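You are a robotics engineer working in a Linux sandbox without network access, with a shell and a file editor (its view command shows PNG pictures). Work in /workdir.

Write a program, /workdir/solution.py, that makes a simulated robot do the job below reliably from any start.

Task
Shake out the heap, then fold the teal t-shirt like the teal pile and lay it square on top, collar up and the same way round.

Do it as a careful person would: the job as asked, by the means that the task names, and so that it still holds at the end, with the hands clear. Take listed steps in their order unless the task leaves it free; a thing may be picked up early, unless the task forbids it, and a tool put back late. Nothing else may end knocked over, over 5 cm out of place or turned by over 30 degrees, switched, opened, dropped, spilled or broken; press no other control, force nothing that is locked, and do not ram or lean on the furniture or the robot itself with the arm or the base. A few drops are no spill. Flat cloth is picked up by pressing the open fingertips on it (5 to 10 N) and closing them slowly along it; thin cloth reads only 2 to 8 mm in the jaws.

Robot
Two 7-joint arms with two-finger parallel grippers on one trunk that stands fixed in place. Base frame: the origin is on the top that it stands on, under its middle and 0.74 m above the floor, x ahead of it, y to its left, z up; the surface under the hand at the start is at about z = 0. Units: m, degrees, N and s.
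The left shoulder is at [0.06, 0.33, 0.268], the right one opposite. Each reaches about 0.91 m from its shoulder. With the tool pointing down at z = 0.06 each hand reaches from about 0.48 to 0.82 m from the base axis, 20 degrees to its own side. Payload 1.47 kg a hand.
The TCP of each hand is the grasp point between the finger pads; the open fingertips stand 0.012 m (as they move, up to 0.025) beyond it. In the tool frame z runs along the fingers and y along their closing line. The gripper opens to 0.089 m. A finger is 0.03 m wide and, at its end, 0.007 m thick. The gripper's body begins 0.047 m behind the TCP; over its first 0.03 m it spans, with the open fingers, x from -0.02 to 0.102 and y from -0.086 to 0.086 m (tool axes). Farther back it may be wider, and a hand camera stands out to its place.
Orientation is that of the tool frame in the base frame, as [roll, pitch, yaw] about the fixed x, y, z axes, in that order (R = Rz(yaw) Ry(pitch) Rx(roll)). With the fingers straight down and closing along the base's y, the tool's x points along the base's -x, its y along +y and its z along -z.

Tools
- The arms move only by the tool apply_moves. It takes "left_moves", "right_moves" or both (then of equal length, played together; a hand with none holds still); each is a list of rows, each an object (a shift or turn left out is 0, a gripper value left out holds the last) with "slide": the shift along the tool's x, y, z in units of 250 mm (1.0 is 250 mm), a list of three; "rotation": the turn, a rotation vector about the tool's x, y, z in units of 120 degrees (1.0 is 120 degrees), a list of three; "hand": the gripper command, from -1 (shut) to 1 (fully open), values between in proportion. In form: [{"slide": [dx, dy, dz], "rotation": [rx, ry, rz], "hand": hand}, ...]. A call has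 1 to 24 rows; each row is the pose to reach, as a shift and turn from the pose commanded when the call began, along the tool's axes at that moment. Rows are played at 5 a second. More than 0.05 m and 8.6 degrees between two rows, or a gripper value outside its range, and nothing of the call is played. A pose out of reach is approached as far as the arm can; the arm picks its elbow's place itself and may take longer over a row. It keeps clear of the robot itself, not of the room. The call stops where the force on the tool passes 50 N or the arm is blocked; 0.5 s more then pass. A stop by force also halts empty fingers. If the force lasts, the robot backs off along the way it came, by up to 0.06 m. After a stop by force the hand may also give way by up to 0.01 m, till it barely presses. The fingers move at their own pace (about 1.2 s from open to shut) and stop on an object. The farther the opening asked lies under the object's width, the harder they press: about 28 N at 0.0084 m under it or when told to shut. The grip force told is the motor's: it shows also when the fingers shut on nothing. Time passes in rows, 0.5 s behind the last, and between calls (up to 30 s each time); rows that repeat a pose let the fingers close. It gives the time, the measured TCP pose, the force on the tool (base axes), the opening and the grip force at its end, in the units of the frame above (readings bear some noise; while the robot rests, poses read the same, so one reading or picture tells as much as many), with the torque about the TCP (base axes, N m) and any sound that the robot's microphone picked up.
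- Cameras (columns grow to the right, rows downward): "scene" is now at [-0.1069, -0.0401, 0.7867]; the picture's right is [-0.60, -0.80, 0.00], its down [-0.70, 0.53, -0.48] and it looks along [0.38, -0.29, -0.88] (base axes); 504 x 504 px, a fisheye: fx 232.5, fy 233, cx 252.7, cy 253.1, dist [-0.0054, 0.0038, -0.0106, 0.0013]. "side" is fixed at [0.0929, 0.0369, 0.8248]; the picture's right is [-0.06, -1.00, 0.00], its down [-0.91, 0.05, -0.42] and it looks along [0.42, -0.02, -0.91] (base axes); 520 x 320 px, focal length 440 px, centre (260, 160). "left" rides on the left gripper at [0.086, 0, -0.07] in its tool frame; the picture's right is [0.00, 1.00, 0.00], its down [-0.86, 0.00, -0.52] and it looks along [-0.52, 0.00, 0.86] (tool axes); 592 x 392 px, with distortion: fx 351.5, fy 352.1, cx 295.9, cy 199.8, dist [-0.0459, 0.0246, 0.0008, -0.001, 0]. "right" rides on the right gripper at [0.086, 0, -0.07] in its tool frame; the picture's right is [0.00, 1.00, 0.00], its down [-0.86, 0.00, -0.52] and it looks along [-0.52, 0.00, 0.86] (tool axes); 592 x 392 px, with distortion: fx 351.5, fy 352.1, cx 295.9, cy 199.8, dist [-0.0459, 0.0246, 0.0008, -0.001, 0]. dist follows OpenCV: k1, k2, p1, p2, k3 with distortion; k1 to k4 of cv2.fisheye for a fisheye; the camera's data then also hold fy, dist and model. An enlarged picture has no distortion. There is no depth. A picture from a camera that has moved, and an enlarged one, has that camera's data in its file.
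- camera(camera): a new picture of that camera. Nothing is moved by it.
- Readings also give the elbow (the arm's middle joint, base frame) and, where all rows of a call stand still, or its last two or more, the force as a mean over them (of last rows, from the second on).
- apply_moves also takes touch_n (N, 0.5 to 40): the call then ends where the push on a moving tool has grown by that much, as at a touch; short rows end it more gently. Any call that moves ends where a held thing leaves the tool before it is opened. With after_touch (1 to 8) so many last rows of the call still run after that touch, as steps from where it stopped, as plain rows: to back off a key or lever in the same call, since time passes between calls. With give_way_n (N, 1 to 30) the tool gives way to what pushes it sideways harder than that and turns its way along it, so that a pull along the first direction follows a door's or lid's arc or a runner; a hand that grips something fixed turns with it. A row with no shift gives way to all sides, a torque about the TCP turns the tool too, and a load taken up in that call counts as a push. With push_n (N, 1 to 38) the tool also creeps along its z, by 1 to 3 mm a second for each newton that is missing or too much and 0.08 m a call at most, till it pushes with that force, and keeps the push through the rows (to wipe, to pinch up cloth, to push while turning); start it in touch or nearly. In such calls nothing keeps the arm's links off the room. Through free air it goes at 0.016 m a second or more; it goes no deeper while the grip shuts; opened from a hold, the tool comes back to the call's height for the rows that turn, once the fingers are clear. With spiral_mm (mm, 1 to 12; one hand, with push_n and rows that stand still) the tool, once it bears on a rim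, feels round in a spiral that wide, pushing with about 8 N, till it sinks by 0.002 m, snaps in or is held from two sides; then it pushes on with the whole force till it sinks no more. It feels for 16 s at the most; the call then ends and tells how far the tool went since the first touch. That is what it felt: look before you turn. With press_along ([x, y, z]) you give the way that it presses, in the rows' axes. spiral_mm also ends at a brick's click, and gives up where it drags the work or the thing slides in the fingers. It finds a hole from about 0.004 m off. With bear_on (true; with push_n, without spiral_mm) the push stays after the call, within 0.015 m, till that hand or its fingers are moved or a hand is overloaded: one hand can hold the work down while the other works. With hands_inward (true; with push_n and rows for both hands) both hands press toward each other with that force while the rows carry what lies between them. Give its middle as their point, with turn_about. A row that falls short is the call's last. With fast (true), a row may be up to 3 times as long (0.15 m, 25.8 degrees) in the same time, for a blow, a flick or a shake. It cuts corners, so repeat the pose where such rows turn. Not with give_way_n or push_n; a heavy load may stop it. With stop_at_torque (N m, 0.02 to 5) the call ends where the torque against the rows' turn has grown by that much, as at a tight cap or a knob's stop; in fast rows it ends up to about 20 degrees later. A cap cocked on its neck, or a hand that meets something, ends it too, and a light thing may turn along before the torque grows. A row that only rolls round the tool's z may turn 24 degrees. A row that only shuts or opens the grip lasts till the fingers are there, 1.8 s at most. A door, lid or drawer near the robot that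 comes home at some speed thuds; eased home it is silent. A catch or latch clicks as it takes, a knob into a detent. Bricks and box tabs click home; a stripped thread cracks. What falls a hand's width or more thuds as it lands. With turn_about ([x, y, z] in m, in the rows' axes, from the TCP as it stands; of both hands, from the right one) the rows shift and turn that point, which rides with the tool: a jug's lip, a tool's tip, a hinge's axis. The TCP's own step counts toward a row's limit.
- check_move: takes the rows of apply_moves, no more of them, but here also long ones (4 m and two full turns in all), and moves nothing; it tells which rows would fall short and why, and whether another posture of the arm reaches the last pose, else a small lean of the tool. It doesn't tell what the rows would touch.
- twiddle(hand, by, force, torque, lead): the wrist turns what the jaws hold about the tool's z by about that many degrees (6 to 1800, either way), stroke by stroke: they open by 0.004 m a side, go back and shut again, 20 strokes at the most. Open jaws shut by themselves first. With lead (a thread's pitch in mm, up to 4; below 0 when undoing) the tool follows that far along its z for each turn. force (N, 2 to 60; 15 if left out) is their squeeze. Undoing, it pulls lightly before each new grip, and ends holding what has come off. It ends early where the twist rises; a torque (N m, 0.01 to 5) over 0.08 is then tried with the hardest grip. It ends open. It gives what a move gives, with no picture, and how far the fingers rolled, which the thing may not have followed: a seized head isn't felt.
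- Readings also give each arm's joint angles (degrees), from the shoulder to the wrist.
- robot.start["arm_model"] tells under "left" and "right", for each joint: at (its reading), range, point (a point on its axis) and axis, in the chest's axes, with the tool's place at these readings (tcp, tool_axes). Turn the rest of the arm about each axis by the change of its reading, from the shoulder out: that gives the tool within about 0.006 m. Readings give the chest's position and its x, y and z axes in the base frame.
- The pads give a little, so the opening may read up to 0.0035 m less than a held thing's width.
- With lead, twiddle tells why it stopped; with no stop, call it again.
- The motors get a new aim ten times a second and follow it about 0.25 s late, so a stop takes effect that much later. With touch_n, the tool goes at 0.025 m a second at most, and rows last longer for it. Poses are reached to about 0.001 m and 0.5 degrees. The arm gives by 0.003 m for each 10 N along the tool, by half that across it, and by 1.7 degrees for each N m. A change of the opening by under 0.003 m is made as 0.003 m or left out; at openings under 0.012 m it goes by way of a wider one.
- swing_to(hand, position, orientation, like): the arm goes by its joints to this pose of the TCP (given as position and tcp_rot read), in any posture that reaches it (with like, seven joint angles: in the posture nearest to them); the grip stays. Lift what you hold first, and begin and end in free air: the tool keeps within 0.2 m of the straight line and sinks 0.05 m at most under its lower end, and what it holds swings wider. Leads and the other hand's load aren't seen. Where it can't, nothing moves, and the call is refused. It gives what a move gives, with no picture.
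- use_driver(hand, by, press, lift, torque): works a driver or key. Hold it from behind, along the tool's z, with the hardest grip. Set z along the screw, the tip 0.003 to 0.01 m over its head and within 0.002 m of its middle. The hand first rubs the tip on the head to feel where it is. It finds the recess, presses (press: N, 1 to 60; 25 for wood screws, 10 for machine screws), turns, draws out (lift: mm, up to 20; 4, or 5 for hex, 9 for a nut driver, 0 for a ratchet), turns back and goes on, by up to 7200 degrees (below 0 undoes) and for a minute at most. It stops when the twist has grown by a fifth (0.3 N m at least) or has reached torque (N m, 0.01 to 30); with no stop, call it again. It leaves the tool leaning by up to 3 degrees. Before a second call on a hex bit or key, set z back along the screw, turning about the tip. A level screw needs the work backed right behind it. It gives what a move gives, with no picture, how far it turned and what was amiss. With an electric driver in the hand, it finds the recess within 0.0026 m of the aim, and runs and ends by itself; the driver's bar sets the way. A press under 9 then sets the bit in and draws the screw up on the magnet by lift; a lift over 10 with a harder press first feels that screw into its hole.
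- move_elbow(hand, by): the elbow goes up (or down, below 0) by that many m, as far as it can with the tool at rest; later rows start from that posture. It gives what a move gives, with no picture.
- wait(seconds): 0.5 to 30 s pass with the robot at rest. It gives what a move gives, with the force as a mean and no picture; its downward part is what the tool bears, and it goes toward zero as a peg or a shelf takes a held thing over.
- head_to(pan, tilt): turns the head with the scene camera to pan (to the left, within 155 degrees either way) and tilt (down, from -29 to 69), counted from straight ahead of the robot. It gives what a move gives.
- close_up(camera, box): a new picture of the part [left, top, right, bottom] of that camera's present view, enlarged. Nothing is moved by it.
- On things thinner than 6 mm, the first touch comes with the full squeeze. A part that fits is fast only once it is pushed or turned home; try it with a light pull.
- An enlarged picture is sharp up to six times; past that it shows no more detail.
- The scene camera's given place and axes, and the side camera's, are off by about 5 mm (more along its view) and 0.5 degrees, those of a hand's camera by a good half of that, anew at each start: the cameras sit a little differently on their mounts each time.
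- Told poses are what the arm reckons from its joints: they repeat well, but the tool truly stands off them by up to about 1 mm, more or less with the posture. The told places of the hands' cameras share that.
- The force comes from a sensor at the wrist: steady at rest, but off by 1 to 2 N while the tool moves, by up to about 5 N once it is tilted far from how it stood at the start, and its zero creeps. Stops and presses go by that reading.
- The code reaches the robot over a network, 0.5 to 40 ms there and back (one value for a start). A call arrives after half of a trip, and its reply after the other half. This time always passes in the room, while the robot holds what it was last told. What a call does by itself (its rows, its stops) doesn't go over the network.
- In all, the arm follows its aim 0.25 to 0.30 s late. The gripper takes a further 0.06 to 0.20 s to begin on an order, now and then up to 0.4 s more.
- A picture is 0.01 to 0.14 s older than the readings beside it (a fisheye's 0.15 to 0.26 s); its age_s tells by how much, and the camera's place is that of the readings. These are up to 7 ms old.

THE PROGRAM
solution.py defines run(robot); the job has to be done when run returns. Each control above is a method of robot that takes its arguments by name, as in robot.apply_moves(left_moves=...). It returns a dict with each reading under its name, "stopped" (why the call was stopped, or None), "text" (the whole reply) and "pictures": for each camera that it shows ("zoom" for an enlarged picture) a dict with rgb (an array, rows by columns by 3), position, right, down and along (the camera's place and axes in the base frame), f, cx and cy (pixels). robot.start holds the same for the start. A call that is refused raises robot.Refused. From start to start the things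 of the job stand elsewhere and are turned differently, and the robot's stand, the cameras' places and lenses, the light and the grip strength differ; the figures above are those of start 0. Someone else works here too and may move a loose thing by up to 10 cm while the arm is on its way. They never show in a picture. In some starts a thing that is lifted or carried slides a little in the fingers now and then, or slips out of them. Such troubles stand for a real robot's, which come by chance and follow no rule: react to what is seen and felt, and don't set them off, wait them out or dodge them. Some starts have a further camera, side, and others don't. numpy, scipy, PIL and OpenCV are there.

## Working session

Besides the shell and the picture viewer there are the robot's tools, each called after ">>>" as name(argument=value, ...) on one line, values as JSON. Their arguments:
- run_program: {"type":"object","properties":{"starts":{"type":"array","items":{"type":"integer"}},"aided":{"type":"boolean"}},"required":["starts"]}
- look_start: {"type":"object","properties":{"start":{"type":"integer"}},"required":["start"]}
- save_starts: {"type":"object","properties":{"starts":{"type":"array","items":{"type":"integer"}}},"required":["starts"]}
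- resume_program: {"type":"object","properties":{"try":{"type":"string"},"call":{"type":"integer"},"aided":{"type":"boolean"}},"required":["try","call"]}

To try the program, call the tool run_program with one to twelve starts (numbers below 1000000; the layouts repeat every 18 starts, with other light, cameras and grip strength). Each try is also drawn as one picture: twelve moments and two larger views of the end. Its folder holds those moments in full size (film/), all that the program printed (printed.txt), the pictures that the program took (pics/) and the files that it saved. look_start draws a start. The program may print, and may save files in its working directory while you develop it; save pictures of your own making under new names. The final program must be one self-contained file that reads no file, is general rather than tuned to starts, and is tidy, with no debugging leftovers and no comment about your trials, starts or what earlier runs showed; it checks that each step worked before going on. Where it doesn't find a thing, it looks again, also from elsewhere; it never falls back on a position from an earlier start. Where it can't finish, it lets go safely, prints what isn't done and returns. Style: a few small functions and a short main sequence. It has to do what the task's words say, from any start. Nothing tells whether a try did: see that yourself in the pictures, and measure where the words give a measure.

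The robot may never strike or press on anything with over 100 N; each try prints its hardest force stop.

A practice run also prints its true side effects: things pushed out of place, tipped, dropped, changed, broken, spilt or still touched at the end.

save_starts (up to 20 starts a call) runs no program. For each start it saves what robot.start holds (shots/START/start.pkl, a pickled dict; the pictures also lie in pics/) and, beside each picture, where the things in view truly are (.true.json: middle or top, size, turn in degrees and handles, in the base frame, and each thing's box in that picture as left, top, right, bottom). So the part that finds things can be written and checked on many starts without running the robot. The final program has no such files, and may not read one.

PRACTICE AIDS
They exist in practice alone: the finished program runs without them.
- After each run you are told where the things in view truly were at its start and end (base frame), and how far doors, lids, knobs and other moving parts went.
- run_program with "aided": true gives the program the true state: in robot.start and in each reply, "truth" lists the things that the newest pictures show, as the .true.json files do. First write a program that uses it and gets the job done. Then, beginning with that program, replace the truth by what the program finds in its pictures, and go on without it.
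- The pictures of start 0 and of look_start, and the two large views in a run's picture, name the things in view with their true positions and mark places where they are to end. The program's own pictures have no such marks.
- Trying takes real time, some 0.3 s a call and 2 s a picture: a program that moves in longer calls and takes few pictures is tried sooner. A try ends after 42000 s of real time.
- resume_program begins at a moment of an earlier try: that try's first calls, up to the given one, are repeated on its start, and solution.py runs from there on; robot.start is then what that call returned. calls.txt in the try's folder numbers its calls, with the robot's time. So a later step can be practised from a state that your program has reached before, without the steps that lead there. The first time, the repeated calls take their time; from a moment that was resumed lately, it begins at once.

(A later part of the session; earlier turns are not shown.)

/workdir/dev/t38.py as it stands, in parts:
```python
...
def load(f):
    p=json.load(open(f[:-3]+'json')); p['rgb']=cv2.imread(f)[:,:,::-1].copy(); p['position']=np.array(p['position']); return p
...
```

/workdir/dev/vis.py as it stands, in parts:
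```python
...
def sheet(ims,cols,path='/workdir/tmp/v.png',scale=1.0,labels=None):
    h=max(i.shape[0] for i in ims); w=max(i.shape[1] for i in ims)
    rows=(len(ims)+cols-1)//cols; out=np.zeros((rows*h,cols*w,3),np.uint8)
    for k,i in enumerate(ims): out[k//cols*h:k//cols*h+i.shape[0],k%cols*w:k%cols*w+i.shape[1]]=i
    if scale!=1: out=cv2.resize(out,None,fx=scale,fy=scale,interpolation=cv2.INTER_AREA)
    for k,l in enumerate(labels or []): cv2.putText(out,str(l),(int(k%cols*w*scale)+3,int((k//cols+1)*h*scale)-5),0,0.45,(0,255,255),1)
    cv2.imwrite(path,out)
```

```bash
cd /workdir; python dev/t20.py 032 033
```

```text
032_start500004 pile 213x177 u +112/-112 v far +102/-84 near +90/-78 box 225x184 turn +2.0 fill 0.90 print -3 +12
032_start500005 pile 214x176 u +119/-109 v far +100/-86 near +86/-84 box 228x186 turn +3.4 fill 0.90 print +1 +3
032_start500006 pile 214x179 u +116/-116 v far +101/-109 near +82/-91 box 230x208 turn +4.3 fill 0.85 print -5 -6
032_start500007 pile 211x176 u +116/-111 v far +92/-97 near +84/-86 box 226x189 turn +0.3 fill 0.89 print +1 +1
032_start500008 pile 217x179 u +119/-113 v far +100/-96 near +84/-83 box 231x195 turn +1.2 fill 0.87 print +2 +2
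032_start500009 pile 214x176 u +117/-113 v far +99/-97 near +87/-82 box 228x197 turn -2.0 fill 0.87 print -1 +2
032_start500010 pile 217x179 u +117/-120 v far +88/-97 near +78/-93 box 238x185 turn +0.3 fill 0.87 print -7 -8
032_start500011 pile 210x174 u +112/-108 v far +90/-105 near +86/-86 box 218x195 turn -1.5 fill 0.89 print -1 -8
032_start500012 pile 217x180 u +114/-116 v far +92/-102 near +87/-89 box 230x194 turn -0.4 fill 0.90 print -4 -8
032_start500013 pile 216x177 u +120/-112 v far +95/-106 near +90/-87 box 234x198 turn -3.5 fill 0.88 print +0 +4
032_start500014 pile 215x178 u +121/-113 v far +98/-94 near +80/-84 box 235x190 turn +5.3 fill 0.86 print -0 +1
032_start500015 pile 215x178 u +121/-112 v far +97/-95 near +87/-85 box 231x192 turn +0.7 fill 0.89 print +4 -2
033_start500016 pile 213x177 u +116/-120 v far +107/-106 near +86/-85 box 233x212 turn -2.2 fill 0.84 print -7 -6
033_start500017 pile 214x175 u +127/-106 v far +92/-93 near +84/-79 box 232x184 turn +1.2 fill 0.90 print +11 +2
033_start500018 pile 212x177 u +121/-113 v far +97/-107 near +81/-81 box 231x204 turn +1.4 fill 0.84 print +2 +10
033_start500019 pile 218x179 u +119/-117 v far +98/-101 near +89/-83 box 234x202 turn -1.3 fill 0.85 print -3 -1
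033_start500020 pile 215x177 u +121/-112 v far +96/-95 near +92/-80 box 233x191 turn +0.4 fill 0.88 print +3 -5
033_start500021 pile 213x176 u +119/-114 v far +96/-92 near +83/-81 box 231x188 turn +0.8 fill 0.88 print +0 +3
033_start500022 pile 215x177 u +121/-108 v far +93/-92 near +84/-80 box 228x184 turn +1.4 fill 0.89 print +8 +1
033_start500024 pile 214x181 u +122/-113 v far +92/-98 near +79/-86 box 231x189 turn -2.4 fill 0.90 print +3 -0
033_start500028 pile 219x181 u +119/-133 v far +85/-106 near +82/-85 box 248x191 turn -2.8 fill 0.87 print -5 -5
033_start500029 pile 216x177 u +125/-115 v far +92/-91 near +82/-82 box 234x182 turn +3.7 fill 0.91 print +3 +2
033_start500030 pile 213x177 u +119/-112 v far +91/-99 near +81/-83 box 230x190 turn -1.1 fill 0.86 print +3 +2
033_start500031 pile 215x176 u +125/-113 v far +96/-92 near +79/-87 box 238x187 turn +2.3 fill 0.88 print +5 -4
```

View /workdir/tmp/v.png

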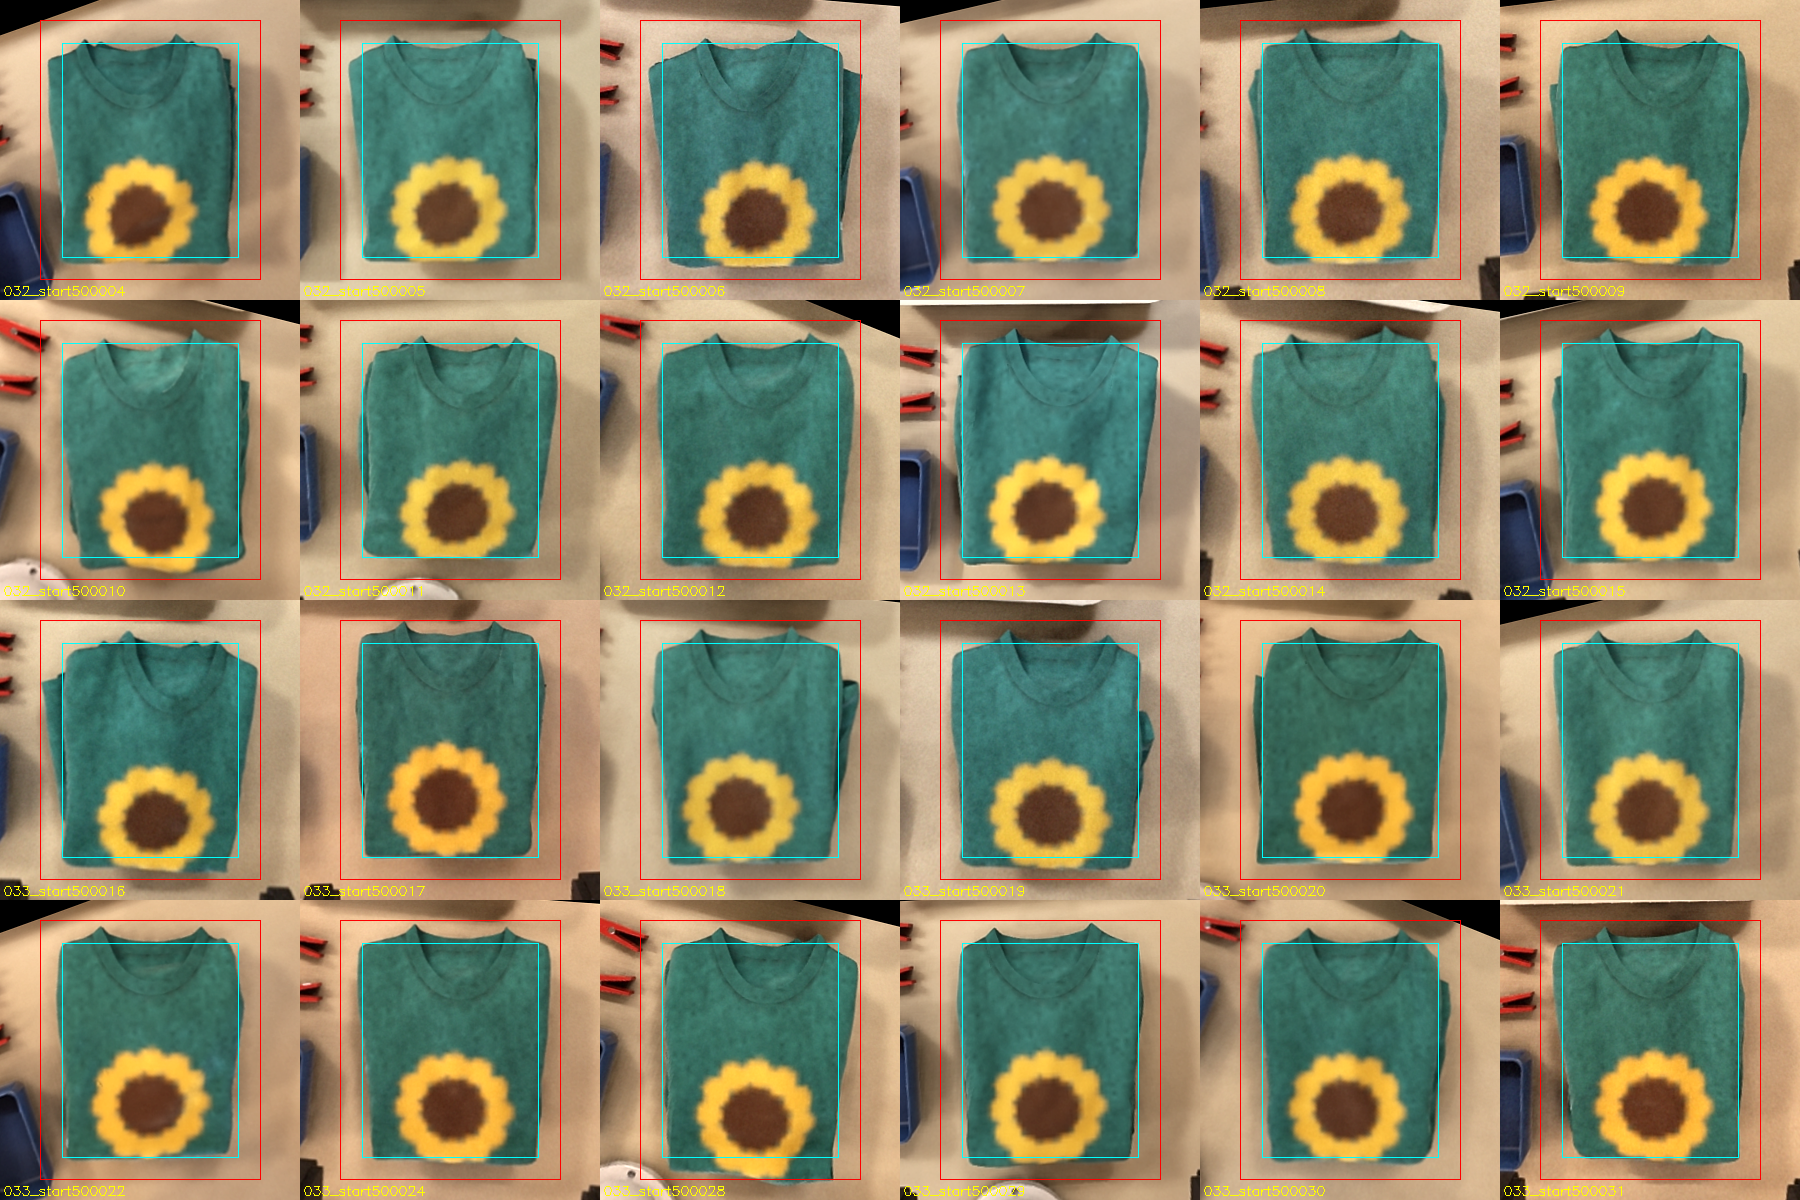

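```bash
cd /workdir; cat > dev/t39.py <<'EOF'
"""t39.py DIR...: strip before the lift and the shirt hanging over the pile"""
import sys,glob,json,cv2,numpy as np; sys.path.insert(0,'/workdir/dev'); import vis
ims=[];lab=[]
for n in sys.argv[1:]:
    d=glob.glob('/workdir/runs/%s/'%n)[0]
    zs=sorted(glob.glob(d+'pics/*zoom.png'))
    p=vis.load(zs[-2]); im=vis.top(p,0.15,0.72,-0.36,0.1,res=0.0015,z=0.008,grid=False); ims.append(im); lab.append(n)
    im=cv2.imread(zs[-1]); h,w=im.shape[:2]; im=im[int(h*.35):,:int(w*.6)]; ims.append(cv2.resize(im,(int(380*im.shape[1]/im.shape[0]),380))); lab.append('')
vis.sheet(ims,6,labels=lab)
EOF
python dev/t39.py 032_start500006 033_start500018 033_start500019 030_start400011 030_start90013 033_start500030 033_start500017 033_start500021 032_start500007; ls runs/033_start500018/film
```

```text
00_0s.png
01_11s.png
02_28s.png
03_42s.png
04_63s.png
05_74s.png
06_91s.png
07_103s.png
08_123s.png
09_137s.png
10_163s.png
11_172s.png
```

View /workdir/tmp/v.png

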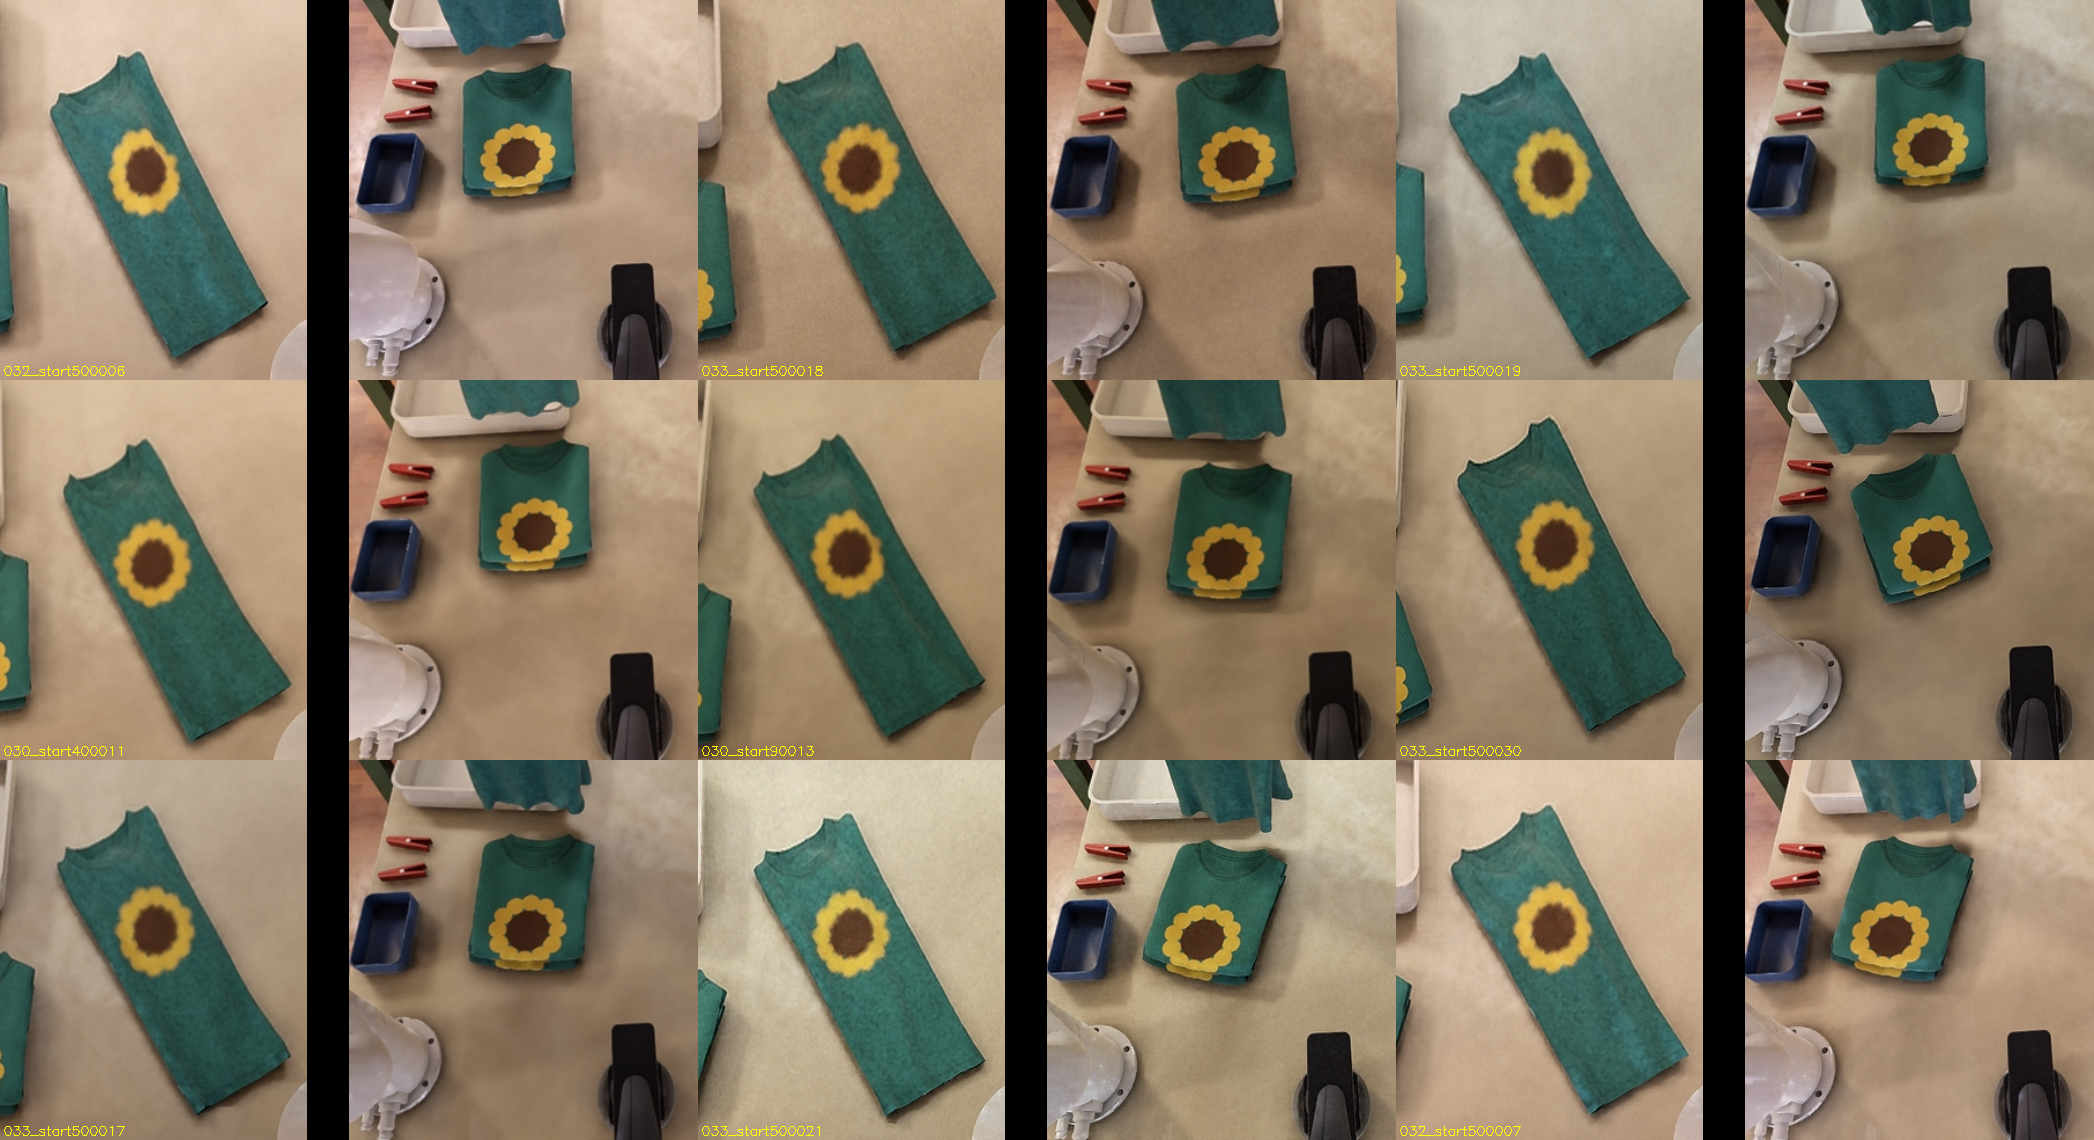

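```bash
cd /workdir; cat > dev/t39.py <<'EOF'
"""t39.py DIR...: the shirt hanging over the pile"""
import sys,glob,json,cv2,numpy as np; sys.path.insert(0,'/workdir/dev'); import vis
ims=[];lab=[]
for n in sys.argv[1:]:
    d=glob.glob('/workdir/runs/%s/'%n)[0]
    zs=sorted(glob.glob(d+'pics/*zoom.png'))
    im=cv2.imread(zs[-1]); h,w=im.shape[:2]; im=im[int(h*.1):int(h*.52),int(w*.05):int(w*.5)]
    im=np.clip(im*1.5,0,255).astype(np.uint8)
    ims.append(cv2.resize(im,(int(380*im.shape[1]/im.shape[0]),380))); lab.append(n)
vis.sheet(ims,4,labels=lab)
EOF
python dev/t39.py 032_start500006 033_start500018 033_start500019 030_start400011 030_start90013 033_start500030 033_start500016 033_start500028 033_start500017 033_start500021 032_start500007 033_start500022
```

```text
(no output)
```

View /workdir/tmp/v.png

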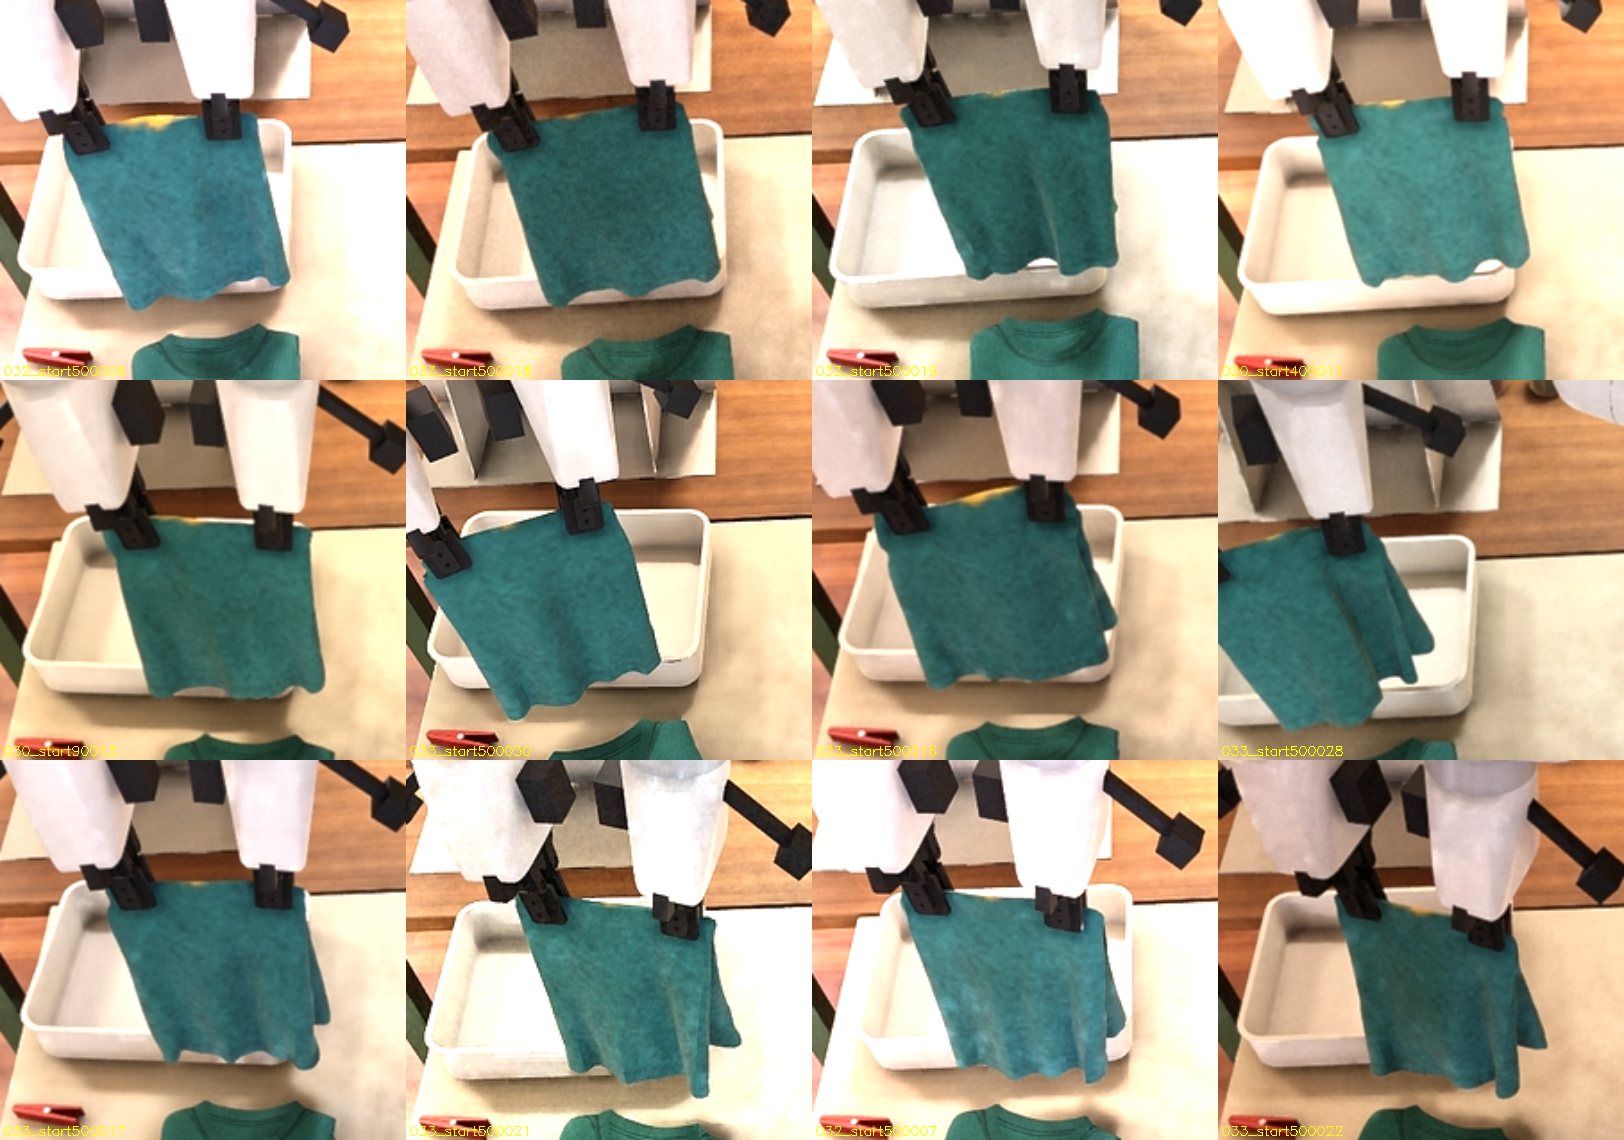

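```bash
cd /workdir; for r in 017 018 019 020; do for d in runs/${r}_start*; do echo $d $(grep -h "VARIANT" $d/log.txt | cut -c1-150); grep -h "^END" $d/log.txt | cut -c1-220; done; done; ls runs/020_start38 | head -50
```

```text
runs/017_start18 VARIANT 8 {'in1': 0.002, 'in2': 0.0, 'pull': 0.0, 'hem': 0.006, 'stretch': 0.004, 'half': 0.048, 'splay': 11, 'open': 0.05, 'thick': 0.001, 'below': 0
END neck [0.088, 0.001, 0.05] corners [[0.087, -0.095, 0.05], [0.077, 0.096, 0.052], [-0.108, 0.077, 0.062], [-0.115, -0.074, 0.056]] own [[0.093, 0.056, 0.053], [0.092, -0.061, 0.048], [0.033, -0.047, 0.063], [0.027, 0.
runs/017_start19 VARIANT 6 {'in1': 0.002, 'in2': 0.0, 'pull': 0.0, 'hem': 0.006, 'stretch': 0.004, 'half': 0.048, 'splay': 11, 'open': 0.05, 'thick': 0.001, 'below': 0
END neck [0.075, -0.017, 0.044] corners [[-0.122, -0.073, 0.056], [0.081, -0.091, 0.051], [0.085, 0.068, 0.063], [-0.116, 0.077, 0.056]] own [[0.053, 0.045, 0.052], [0.062, -0.067, 0.047], [-0.0, -0.028, 0.057], [0.012, 
runs/017_start24 VARIANT 13 {'in1': 0.002, 'in2': 0.0, 'pull': 0.0, 'hem': 0.006, 'stretch': 0.004, 'half': 0.048, 'splay': 11, 'open': 0.05, 'thick': 0.001, 'below':
END neck [0.097, -0.007, 0.043] corners [[-0.118, -0.073, 0.049], [0.09, -0.081, 0.056], [0.077, 0.109, 0.047], [-0.108, 0.083, 0.047]] own [[0.039, 0.032, 0.05], [0.012, -0.035, 0.063], [0.028, -0.023, 0.052], [0.038, -
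runs/017_start27 VARIANT 9 {'in1': 0.002, 'in2': 0.0, 'pull': 0.0, 'hem': 0.006, 'stretch': 0.004, 'half': 0.048, 'splay': 11, 'open': 0.05, 'thick': 0.001, 'below': 0
END neck [0.093, 0.012, 0.063] corners [[-0.097, -0.073, 0.059], [0.094, -0.07, 0.061], [0.094, 0.082, 0.053], [-0.107, 0.077, 0.065]] own [[0.098, 0.043, 0.048], [0.081, -0.041, 0.058], [0.035, -0.039, 0.069], [0.03, -0
runs/017_start30 VARIANT 9 {'in1': 0.002, 'in2': 0.0, 'pull': 0.0, 'hem': 0.006, 'stretch': 0.004, 'half': 0.048, 'splay': 11, 'open': 0.05, 'thick': 0.001, 'below': 0
END neck [0.094, 0.011, 0.05] corners [[-0.103, -0.081, 0.051], [0.086, -0.094, 0.053], [0.088, 0.087, 0.054], [-0.106, 0.091, 0.065]] own [[0.09, 0.048, 0.051], [0.09, -0.074, 0.046], [0.031, -0.035, 0.055], [0.023, -0.
runs/017_start31 VARIANT 12 {'in1': 0.002, 'in2': 0.0, 'pull': 0.0, 'hem': 0.006, 'stretch': 0.004, 'half': 0.048, 'splay': 11, 'open': 0.05, 'thick': 0.001, 'below':
END neck [0.088, -0.008, 0.049] corners [[0.088, -0.089, 0.058], [0.088, 0.073, 0.06], [-0.105, 0.082, 0.063], [-0.111, -0.076, 0.058]] own [[0.084, 0.023, 0.045], [0.059, -0.064, 0.06], [0.032, -0.04, 0.068], [0.028, -0
runs/018_start20 VARIANT 5 {'taut': 0.0, 'line1': 0.0, 'line2': 0.004, 'hem1': -0.003, 'hem2': -0.004, 'pull': 0.012, 'hempull': 0.004, 'tension': 0.003, 'stretch': 0.
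END neck [0.096, 0.001, 0.043] corners [[-0.113, -0.087, 0.062], [0.094, -0.09, 0.068], [0.086, 0.099, 0.053], [-0.109, 0.093, 0.066]] own [[0.078, 0.076, 0.045], [0.049, -0.039, 0.062], [0.031, -0.015, 0.054], [0.009, 0
runs/018_start21 VARIANT 12 {'taut': 0.0, 'line1': 0.0, 'line2': 0.004, 'hem1': -0.003, 'hem2': -0.004, 'pull': 0.012, 'hempull': 0.004, 'tension': 0.003, 'stretch': 0
END neck [0.106, 0.0, 0.043] corners [[0.078, -0.122, 0.031], [0.091, 0.115, 0.057], [-0.103, 0.095, 0.058], [-0.111, -0.086, 0.063]] own [[0.058, 0.05, 0.058], [0.078, -0.122, 0.031], [0.033, -0.016, 0.051], [0.053, 0.0
runs/018_start22 VARIANT 16 {'taut': 0.0, 'line1': 0.0, 'line2': 0.004, 'hem1': -0.003, 'hem2': -0.004, 'pull': 0.012, 'hempull': 0.004, 'tension': 0.003, 'stretch': 0
END neck [0.104, 0.004, 0.043] corners [[0.078, -0.109, 0.046], [0.095, 0.107, 0.063], [-0.104, 0.093, 0.065], [-0.111, -0.085, 0.058]] own [[0.08, 0.077, 0.046], [0.078, -0.109, 0.046], [0.043, -0.02, 0.052], [0.026, 0.
runs/018_start23 VARIANT 9 {'taut': 0.0, 'line1': 0.0, 'line2': 0.004, 'hem1': -0.003, 'hem2': -0.004, 'pull': 0.012, 'hempull': 0.004, 'tension': 0.003, 'stretch': 0.
END neck [0.097, 0.0, 0.043] corners [[0.1, -0.09, 0.062], [0.087, 0.098, 0.053], [-0.111, 0.085, 0.059], [-0.114, -0.094, 0.061]] own [[0.052, 0.029, 0.051], [0.072, -0.049, 0.049], [0.034, -0.012, 0.057], [0.013, 0.017
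runs/018_start32 VARIANT 10 {'taut': 0.0, 'line1': 0.0, 'line2': 0.004, 'hem1': -0.003, 'hem2': -0.004, 'pull': 0.012, 'hempull': 0.004, 'tension': 0.003, 'stretch': 0
END neck [0.097, -0.019, 0.043] corners [[-0.115, -0.086, 0.053], [0.082, -0.098, 0.071], [0.098, 0.087, 0.065], [-0.105, 0.092, 0.06]] own [[0.077, 0.078, 0.045], [0.062, -0.084, 0.053], [0.048, -0.012, 0.052], [0.06, 0
runs/018_start35 VARIANT 16 {'taut': 0.0, 'line1': 0.0, 'line2': 0.004, 'hem1': -0.003, 'hem2': -0.004, 'pull': 0.012, 'hempull': 0.004, 'tension': 0.003, 'stretch': 0
END neck [0.101, 0.015, 0.043] corners [[0.097, -0.091, 0.061], [0.064, 0.122, 0.04], [-0.114, 0.095, 0.058], [-0.111, -0.088, 0.063]] own [[0.081, 0.055, 0.05], [0.077, -0.058, 0.049], [0.038, -0.035, 0.05], [0.04, 0.02
runs/019_start26 VARIANT 5 {'taut': 0.0, 'line1': -0.003, 'line2': -0.001, 'hem1': -0.008, 'hem2': -0.02, 'pull': 0.012, 'hempull': 0.004, 'tension': 0.003, 'stretch':
END neck [0.105, 0.008, 0.043] corners [[-0.101, -0.083, 0.054], [0.106, -0.068, 0.065], [0.096, 0.093, 0.066], [-0.113, 0.079, 0.057]] own [[0.079, 0.058, 0.049], [0.069, -0.065, 0.054], [0.028, -0.008, 0.061], [0.043, 
runs/019_start29 VARIANT 12 {'taut': 0.0, 'line1': -0.003, 'line2': -0.001, 'hem1': -0.008, 'hem2': -0.02, 'pull': 0.012, 'hempull': 0.004, 'tension': 0.003, 'stretch'
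END neck [0.094, 0.005, 0.043] corners [[0.093, -0.093, 0.048], [0.082, 0.107, 0.058], [-0.118, 0.074, 0.06], [-0.115, -0.081, 0.057]] own [[0.069, 0.079, 0.046], [0.056, -0.026, 0.049], [0.033, 0.004, 0.056], [0.023, 0.
runs/019_start39 VARIANT 8 {'taut': 0.0, 'line1': -0.003, 'line2': -0.001, 'hem1': -0.008, 'hem2': -0.02, 'pull': 0.012, 'hempull': 0.004, 'tension': 0.003, 'stretch':
END neck [0.101, 0.0, 0.043] corners [[0.099, -0.086, 0.058], [0.082, 0.105, 0.053], [-0.112, 0.081, 0.054], [-0.109, -0.082, 0.059]] own [[0.071, 0.053, 0.047], [0.08, -0.05, 0.045], [0.04, -0.018, 0.062], [0.041, 0.019
runs/019_start40 VARIANT 9 {'taut': 0.0, 'line1': -0.003, 'line2': -0.001, 'hem1': -0.008, 'hem2': -0.02, 'pull': 0.012, 'hempull': 0.004, 'tension': 0.003, 'stretch':
END neck [0.107, 0.002, 0.043] corners [[0.096, -0.105, 0.044], [0.09, 0.095, 0.053], [-0.107, 0.07, 0.056], [-0.107, -0.076, 0.059]] own [[0.053, 0.063, 0.05], [0.039, -0.057, 0.053], [0.066, -0.025, 0.051], [0.023, 0.0
runs/019_start50 VARIANT 2 {'taut': 0.0, 'line1': -0.003, 'line2': -0.001, 'hem1': -0.008, 'hem2': -0.02, 'pull': 0.012, 'hempull': 0.004, 'tension': 0.003, 'stretch':
END neck [0.11, 0.013, 0.043] corners [[-0.099, -0.082, 0.048], [0.108, -0.078, 0.052], [0.1, 0.099, 0.061], [-0.107, 0.083, 0.062]] own [[0.07, 0.047, 0.05], [0.079, -0.088, 0.051], [0.051, -0.024, 0.063], [0.05, 0.012,
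runs/019_start53 VARIANT 8 {'taut': 0.0, 'line1': -0.003, 'line2': -0.001, 'hem1': -0.008, 'hem2': -0.02, 'pull': 0.012, 'hempull': 0.004, 'tension': 0.003, 'stretch':
END neck [0.092, 0.031, 0.05] corners [[0.1, -0.058, 0.056], [0.068, 0.112, 0.037], [-0.121, 0.075, 0.055], [-0.1, -0.091, 0.056]] own [[0.088, 0.056, 0.055], [0.061, -0.028, 0.05], [0.043, -0.011, 0.061], [0.034, -0.005
runs/020_start33 VARIANT 2 {'taut': 0.0, 'line1': -0.003, 'line2': -0.001, 'hem1': -0.008, 'hem2': -0.02, 'pull': 0.012, 'hempull': 0.004, 'tension': 0.003, 'stretch':
END1 neck [0.092, 0.001, 0.043] corners [[-0.112, -0.084, 0.057], [0.101, -0.085, 0.055], [0.088, 0.094, 0.056], [-0.107, 0.082, 0.06]] own [[0.082, 0.043, 0.05], [0.069, -0.046, 0.049], [0.036, -0.017, 0.062], [0.019, 0
END neck [0.099, -0.0, 0.043] corners [[-0.109, -0.083, 0.059], [0.096, -0.095, 0.045], [0.09, 0.094, 0.047], [-0.104, 0.084, 0.061]] own [[0.082, 0.04, 0.048], [0.066, -0.047, 0.045], [0.035, -0.018, 0.059], [0.018, 0.0
runs/020_start34 VARIANT 13 {'taut': 0.0, 'line1': -0.003, 'line2': -0.001, 'hem1': -0.008, 'hem2': -0.02, 'pull': 0.012, 'hempull': 0.004, 'tension': 0.003, 'stretch'
END1 neck [0.096, 0.008, 0.043] corners [[-0.111, -0.084, 0.045], [0.099, -0.086, 0.054], [0.083, 0.104, 0.057], [-0.118, 0.069, 0.061]] own [[0.07, 0.079, 0.044], [0.063, -0.022, 0.051], [0.029, -0.003, 0.053], [0.023, 
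END neck [0.099, 0.006, 0.043] corners [[-0.11, -0.084, 0.047], [0.103, -0.087, 0.052], [0.086, 0.103, 0.051], [-0.115, 0.069, 0.064]] own [[0.074, 0.079, 0.044], [0.064, -0.021, 0.048], [0.03, -0.004, 0.053], [0.024, 0.
runs/020_start36 VARIANT 12 {'taut': 0.0, 'line1': -0.003, 'line2': -0.001, 'hem1': -0.008, 'hem2': -0.02, 'pull': 0.012, 'hempull': 0.004, 'tension': 0.003, 'stretch'
END1 neck [0.103, 0.007, 0.043] corners [[0.103, -0.081, 0.065], [0.082, 0.112, 0.061], [-0.114, 0.087, 0.054], [-0.106, -0.09, 0.059]] own [[0.074, 0.072, 0.046], [0.085, -0.066, 0.046], [0.037, -0.011, 0.055], [0.041, 
END neck [0.102, -0.008, 0.043] corners [[0.096, -0.105, 0.053], [0.08, 0.105, 0.049], [-0.111, 0.087, 0.06], [-0.105, -0.091, 0.059]] own [[0.071, 0.073, 0.046], [0.083, -0.072, 0.046], [0.039, -0.013, 0.054], [0.04, 0.
runs/020_start37 VARIANT 2 {'taut': 0.0, 'line1': -0.003, 'line2': -0.001, 'hem1': -0.008, 'hem2': -0.02, 'pull': 0.012, 'hempull': 0.004, 'tension': 0.003, 'stretch':
END1 neck [0.1, 0.012, 0.043] corners [[-0.109, -0.08, 0.061], [0.104, -0.071, 0.064], [0.081, 0.107, 0.049], [-0.113, 0.086, 0.063]] own [[0.073, 0.053, 0.06], [0.063, -0.04, 0.049], [0.05, -0.031, 0.06], [0.031, 0.021,
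END neck [0.062, -0.01, 0.067] corners [[-0.088, -0.121, 0.031], [0.098, -0.146, 0.002], [0.085, 0.085, 0.065], [-0.072, 0.126, 0.045]] own [[0.084, 0.058, 0.051], [0.094, -0.136, 0.002], [-0.047, -0.043, 0.046], [-0.088
runs/020_start38 VARIANT 16 {'taut': 0.0, 'line1': -0.003, 'line2': -0.001, 'hem1': -0.008, 'hem2': -0.02, 'pull': 0.012, 'hempull': 0.004, 'tension': 0.003, 'stretch'
END1 neck [0.11, 0.018, 0.042] corners [[-0.105, -0.076, 0.051], [0.114, -0.057, 0.07], [0.099, 0.102, 0.064], [-0.105, 0.084, 0.056]] own [[0.084, 0.048, 0.046], [0.076, -0.042, 0.052], [0.055, -0.031, 0.054], [0.031, -
END neck [0.112, 0.007, 0.042] corners [[-0.093, -0.086, 0.045], [0.103, -0.075, 0.056], [0.103, 0.097, 0.05], [-0.101, 0.085, 0.061]] own [[0.084, 0.046, 0.046], [0.076, -0.05, 0.047], [0.053, -0.033, 0.05], [0.029, -0.
runs/020_start49 VARIANT 12 {'taut': 0.0, 'line1': -0.003, 'line2': -0.001, 'hem1': -0.008, 'hem2': -0.02, 'pull': 0.012, 'hempull': 0.004, 'tension': 0.003, 'stretch'
END1 neck [0.099, 0.002, 0.043] corners [[0.101, -0.086, 0.051], [0.095, 0.086, 0.057], [-0.107, 0.084, 0.059], [-0.114, -0.081, 0.061]] own [[0.056, 0.037, 0.053], [0.062, -0.04, 0.047], [0.029, -0.029, 0.06], [0.041, 0
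END neck [0.103, -0.007, 0.044] corners [[0.092, -0.098, 0.045], [0.099, 0.087, 0.052], [-0.105, 0.083, 0.064], [-0.107, -0.082, 0.064]] own [[0.059, 0.037, 0.05], [0.064, -0.041, 0.046], [0.032, -0.029, 0.059], [0.044, 
calls.txt
film.png
log.txt
printed.txt
s003_start_left.pkl
s004_start_right.pkl
s006_start_scene.pkl
s007_start_scene.pkl
s009_start_left.pkl
s011_start_left.pkl
s013_look_scene.pkl
s016_shake_out_left.pkl
s020_shake_out_left.pkl
s021_shake_out_right.pkl
s029_shake_out_scene.pkl
s034_look_scene.pkl
s038_lay_flat_left.pkl
s039_lay_flat_right.pkl
s049_look_scene.pkl
s053_tuck_left.pkl
s054_tuck_right.pkl
s062_look_scene.pkl
s066_tuck_left.pkl
s067_tuck_right.pkl
s075_look_scene.pkl
s079_stack_left.pkl
s080_stack_right.pkl
s093_stack_scene.pkl
s101_peek_right.pkl
s106_stack_faults_left.pkl
s108_mid_scene.pkl
s109_mid_scene.pkl
s126_look_scene.pkl
s133_look_scene.pkl
s140_look_scene.pkl
s147_look_scene.pkl
s154_look_scene.pkl
s161_look_scene.pkl
s168_look_scene.pkl
s174_end_scene.pkl
s175_end_scene.pkl
solution.py
```

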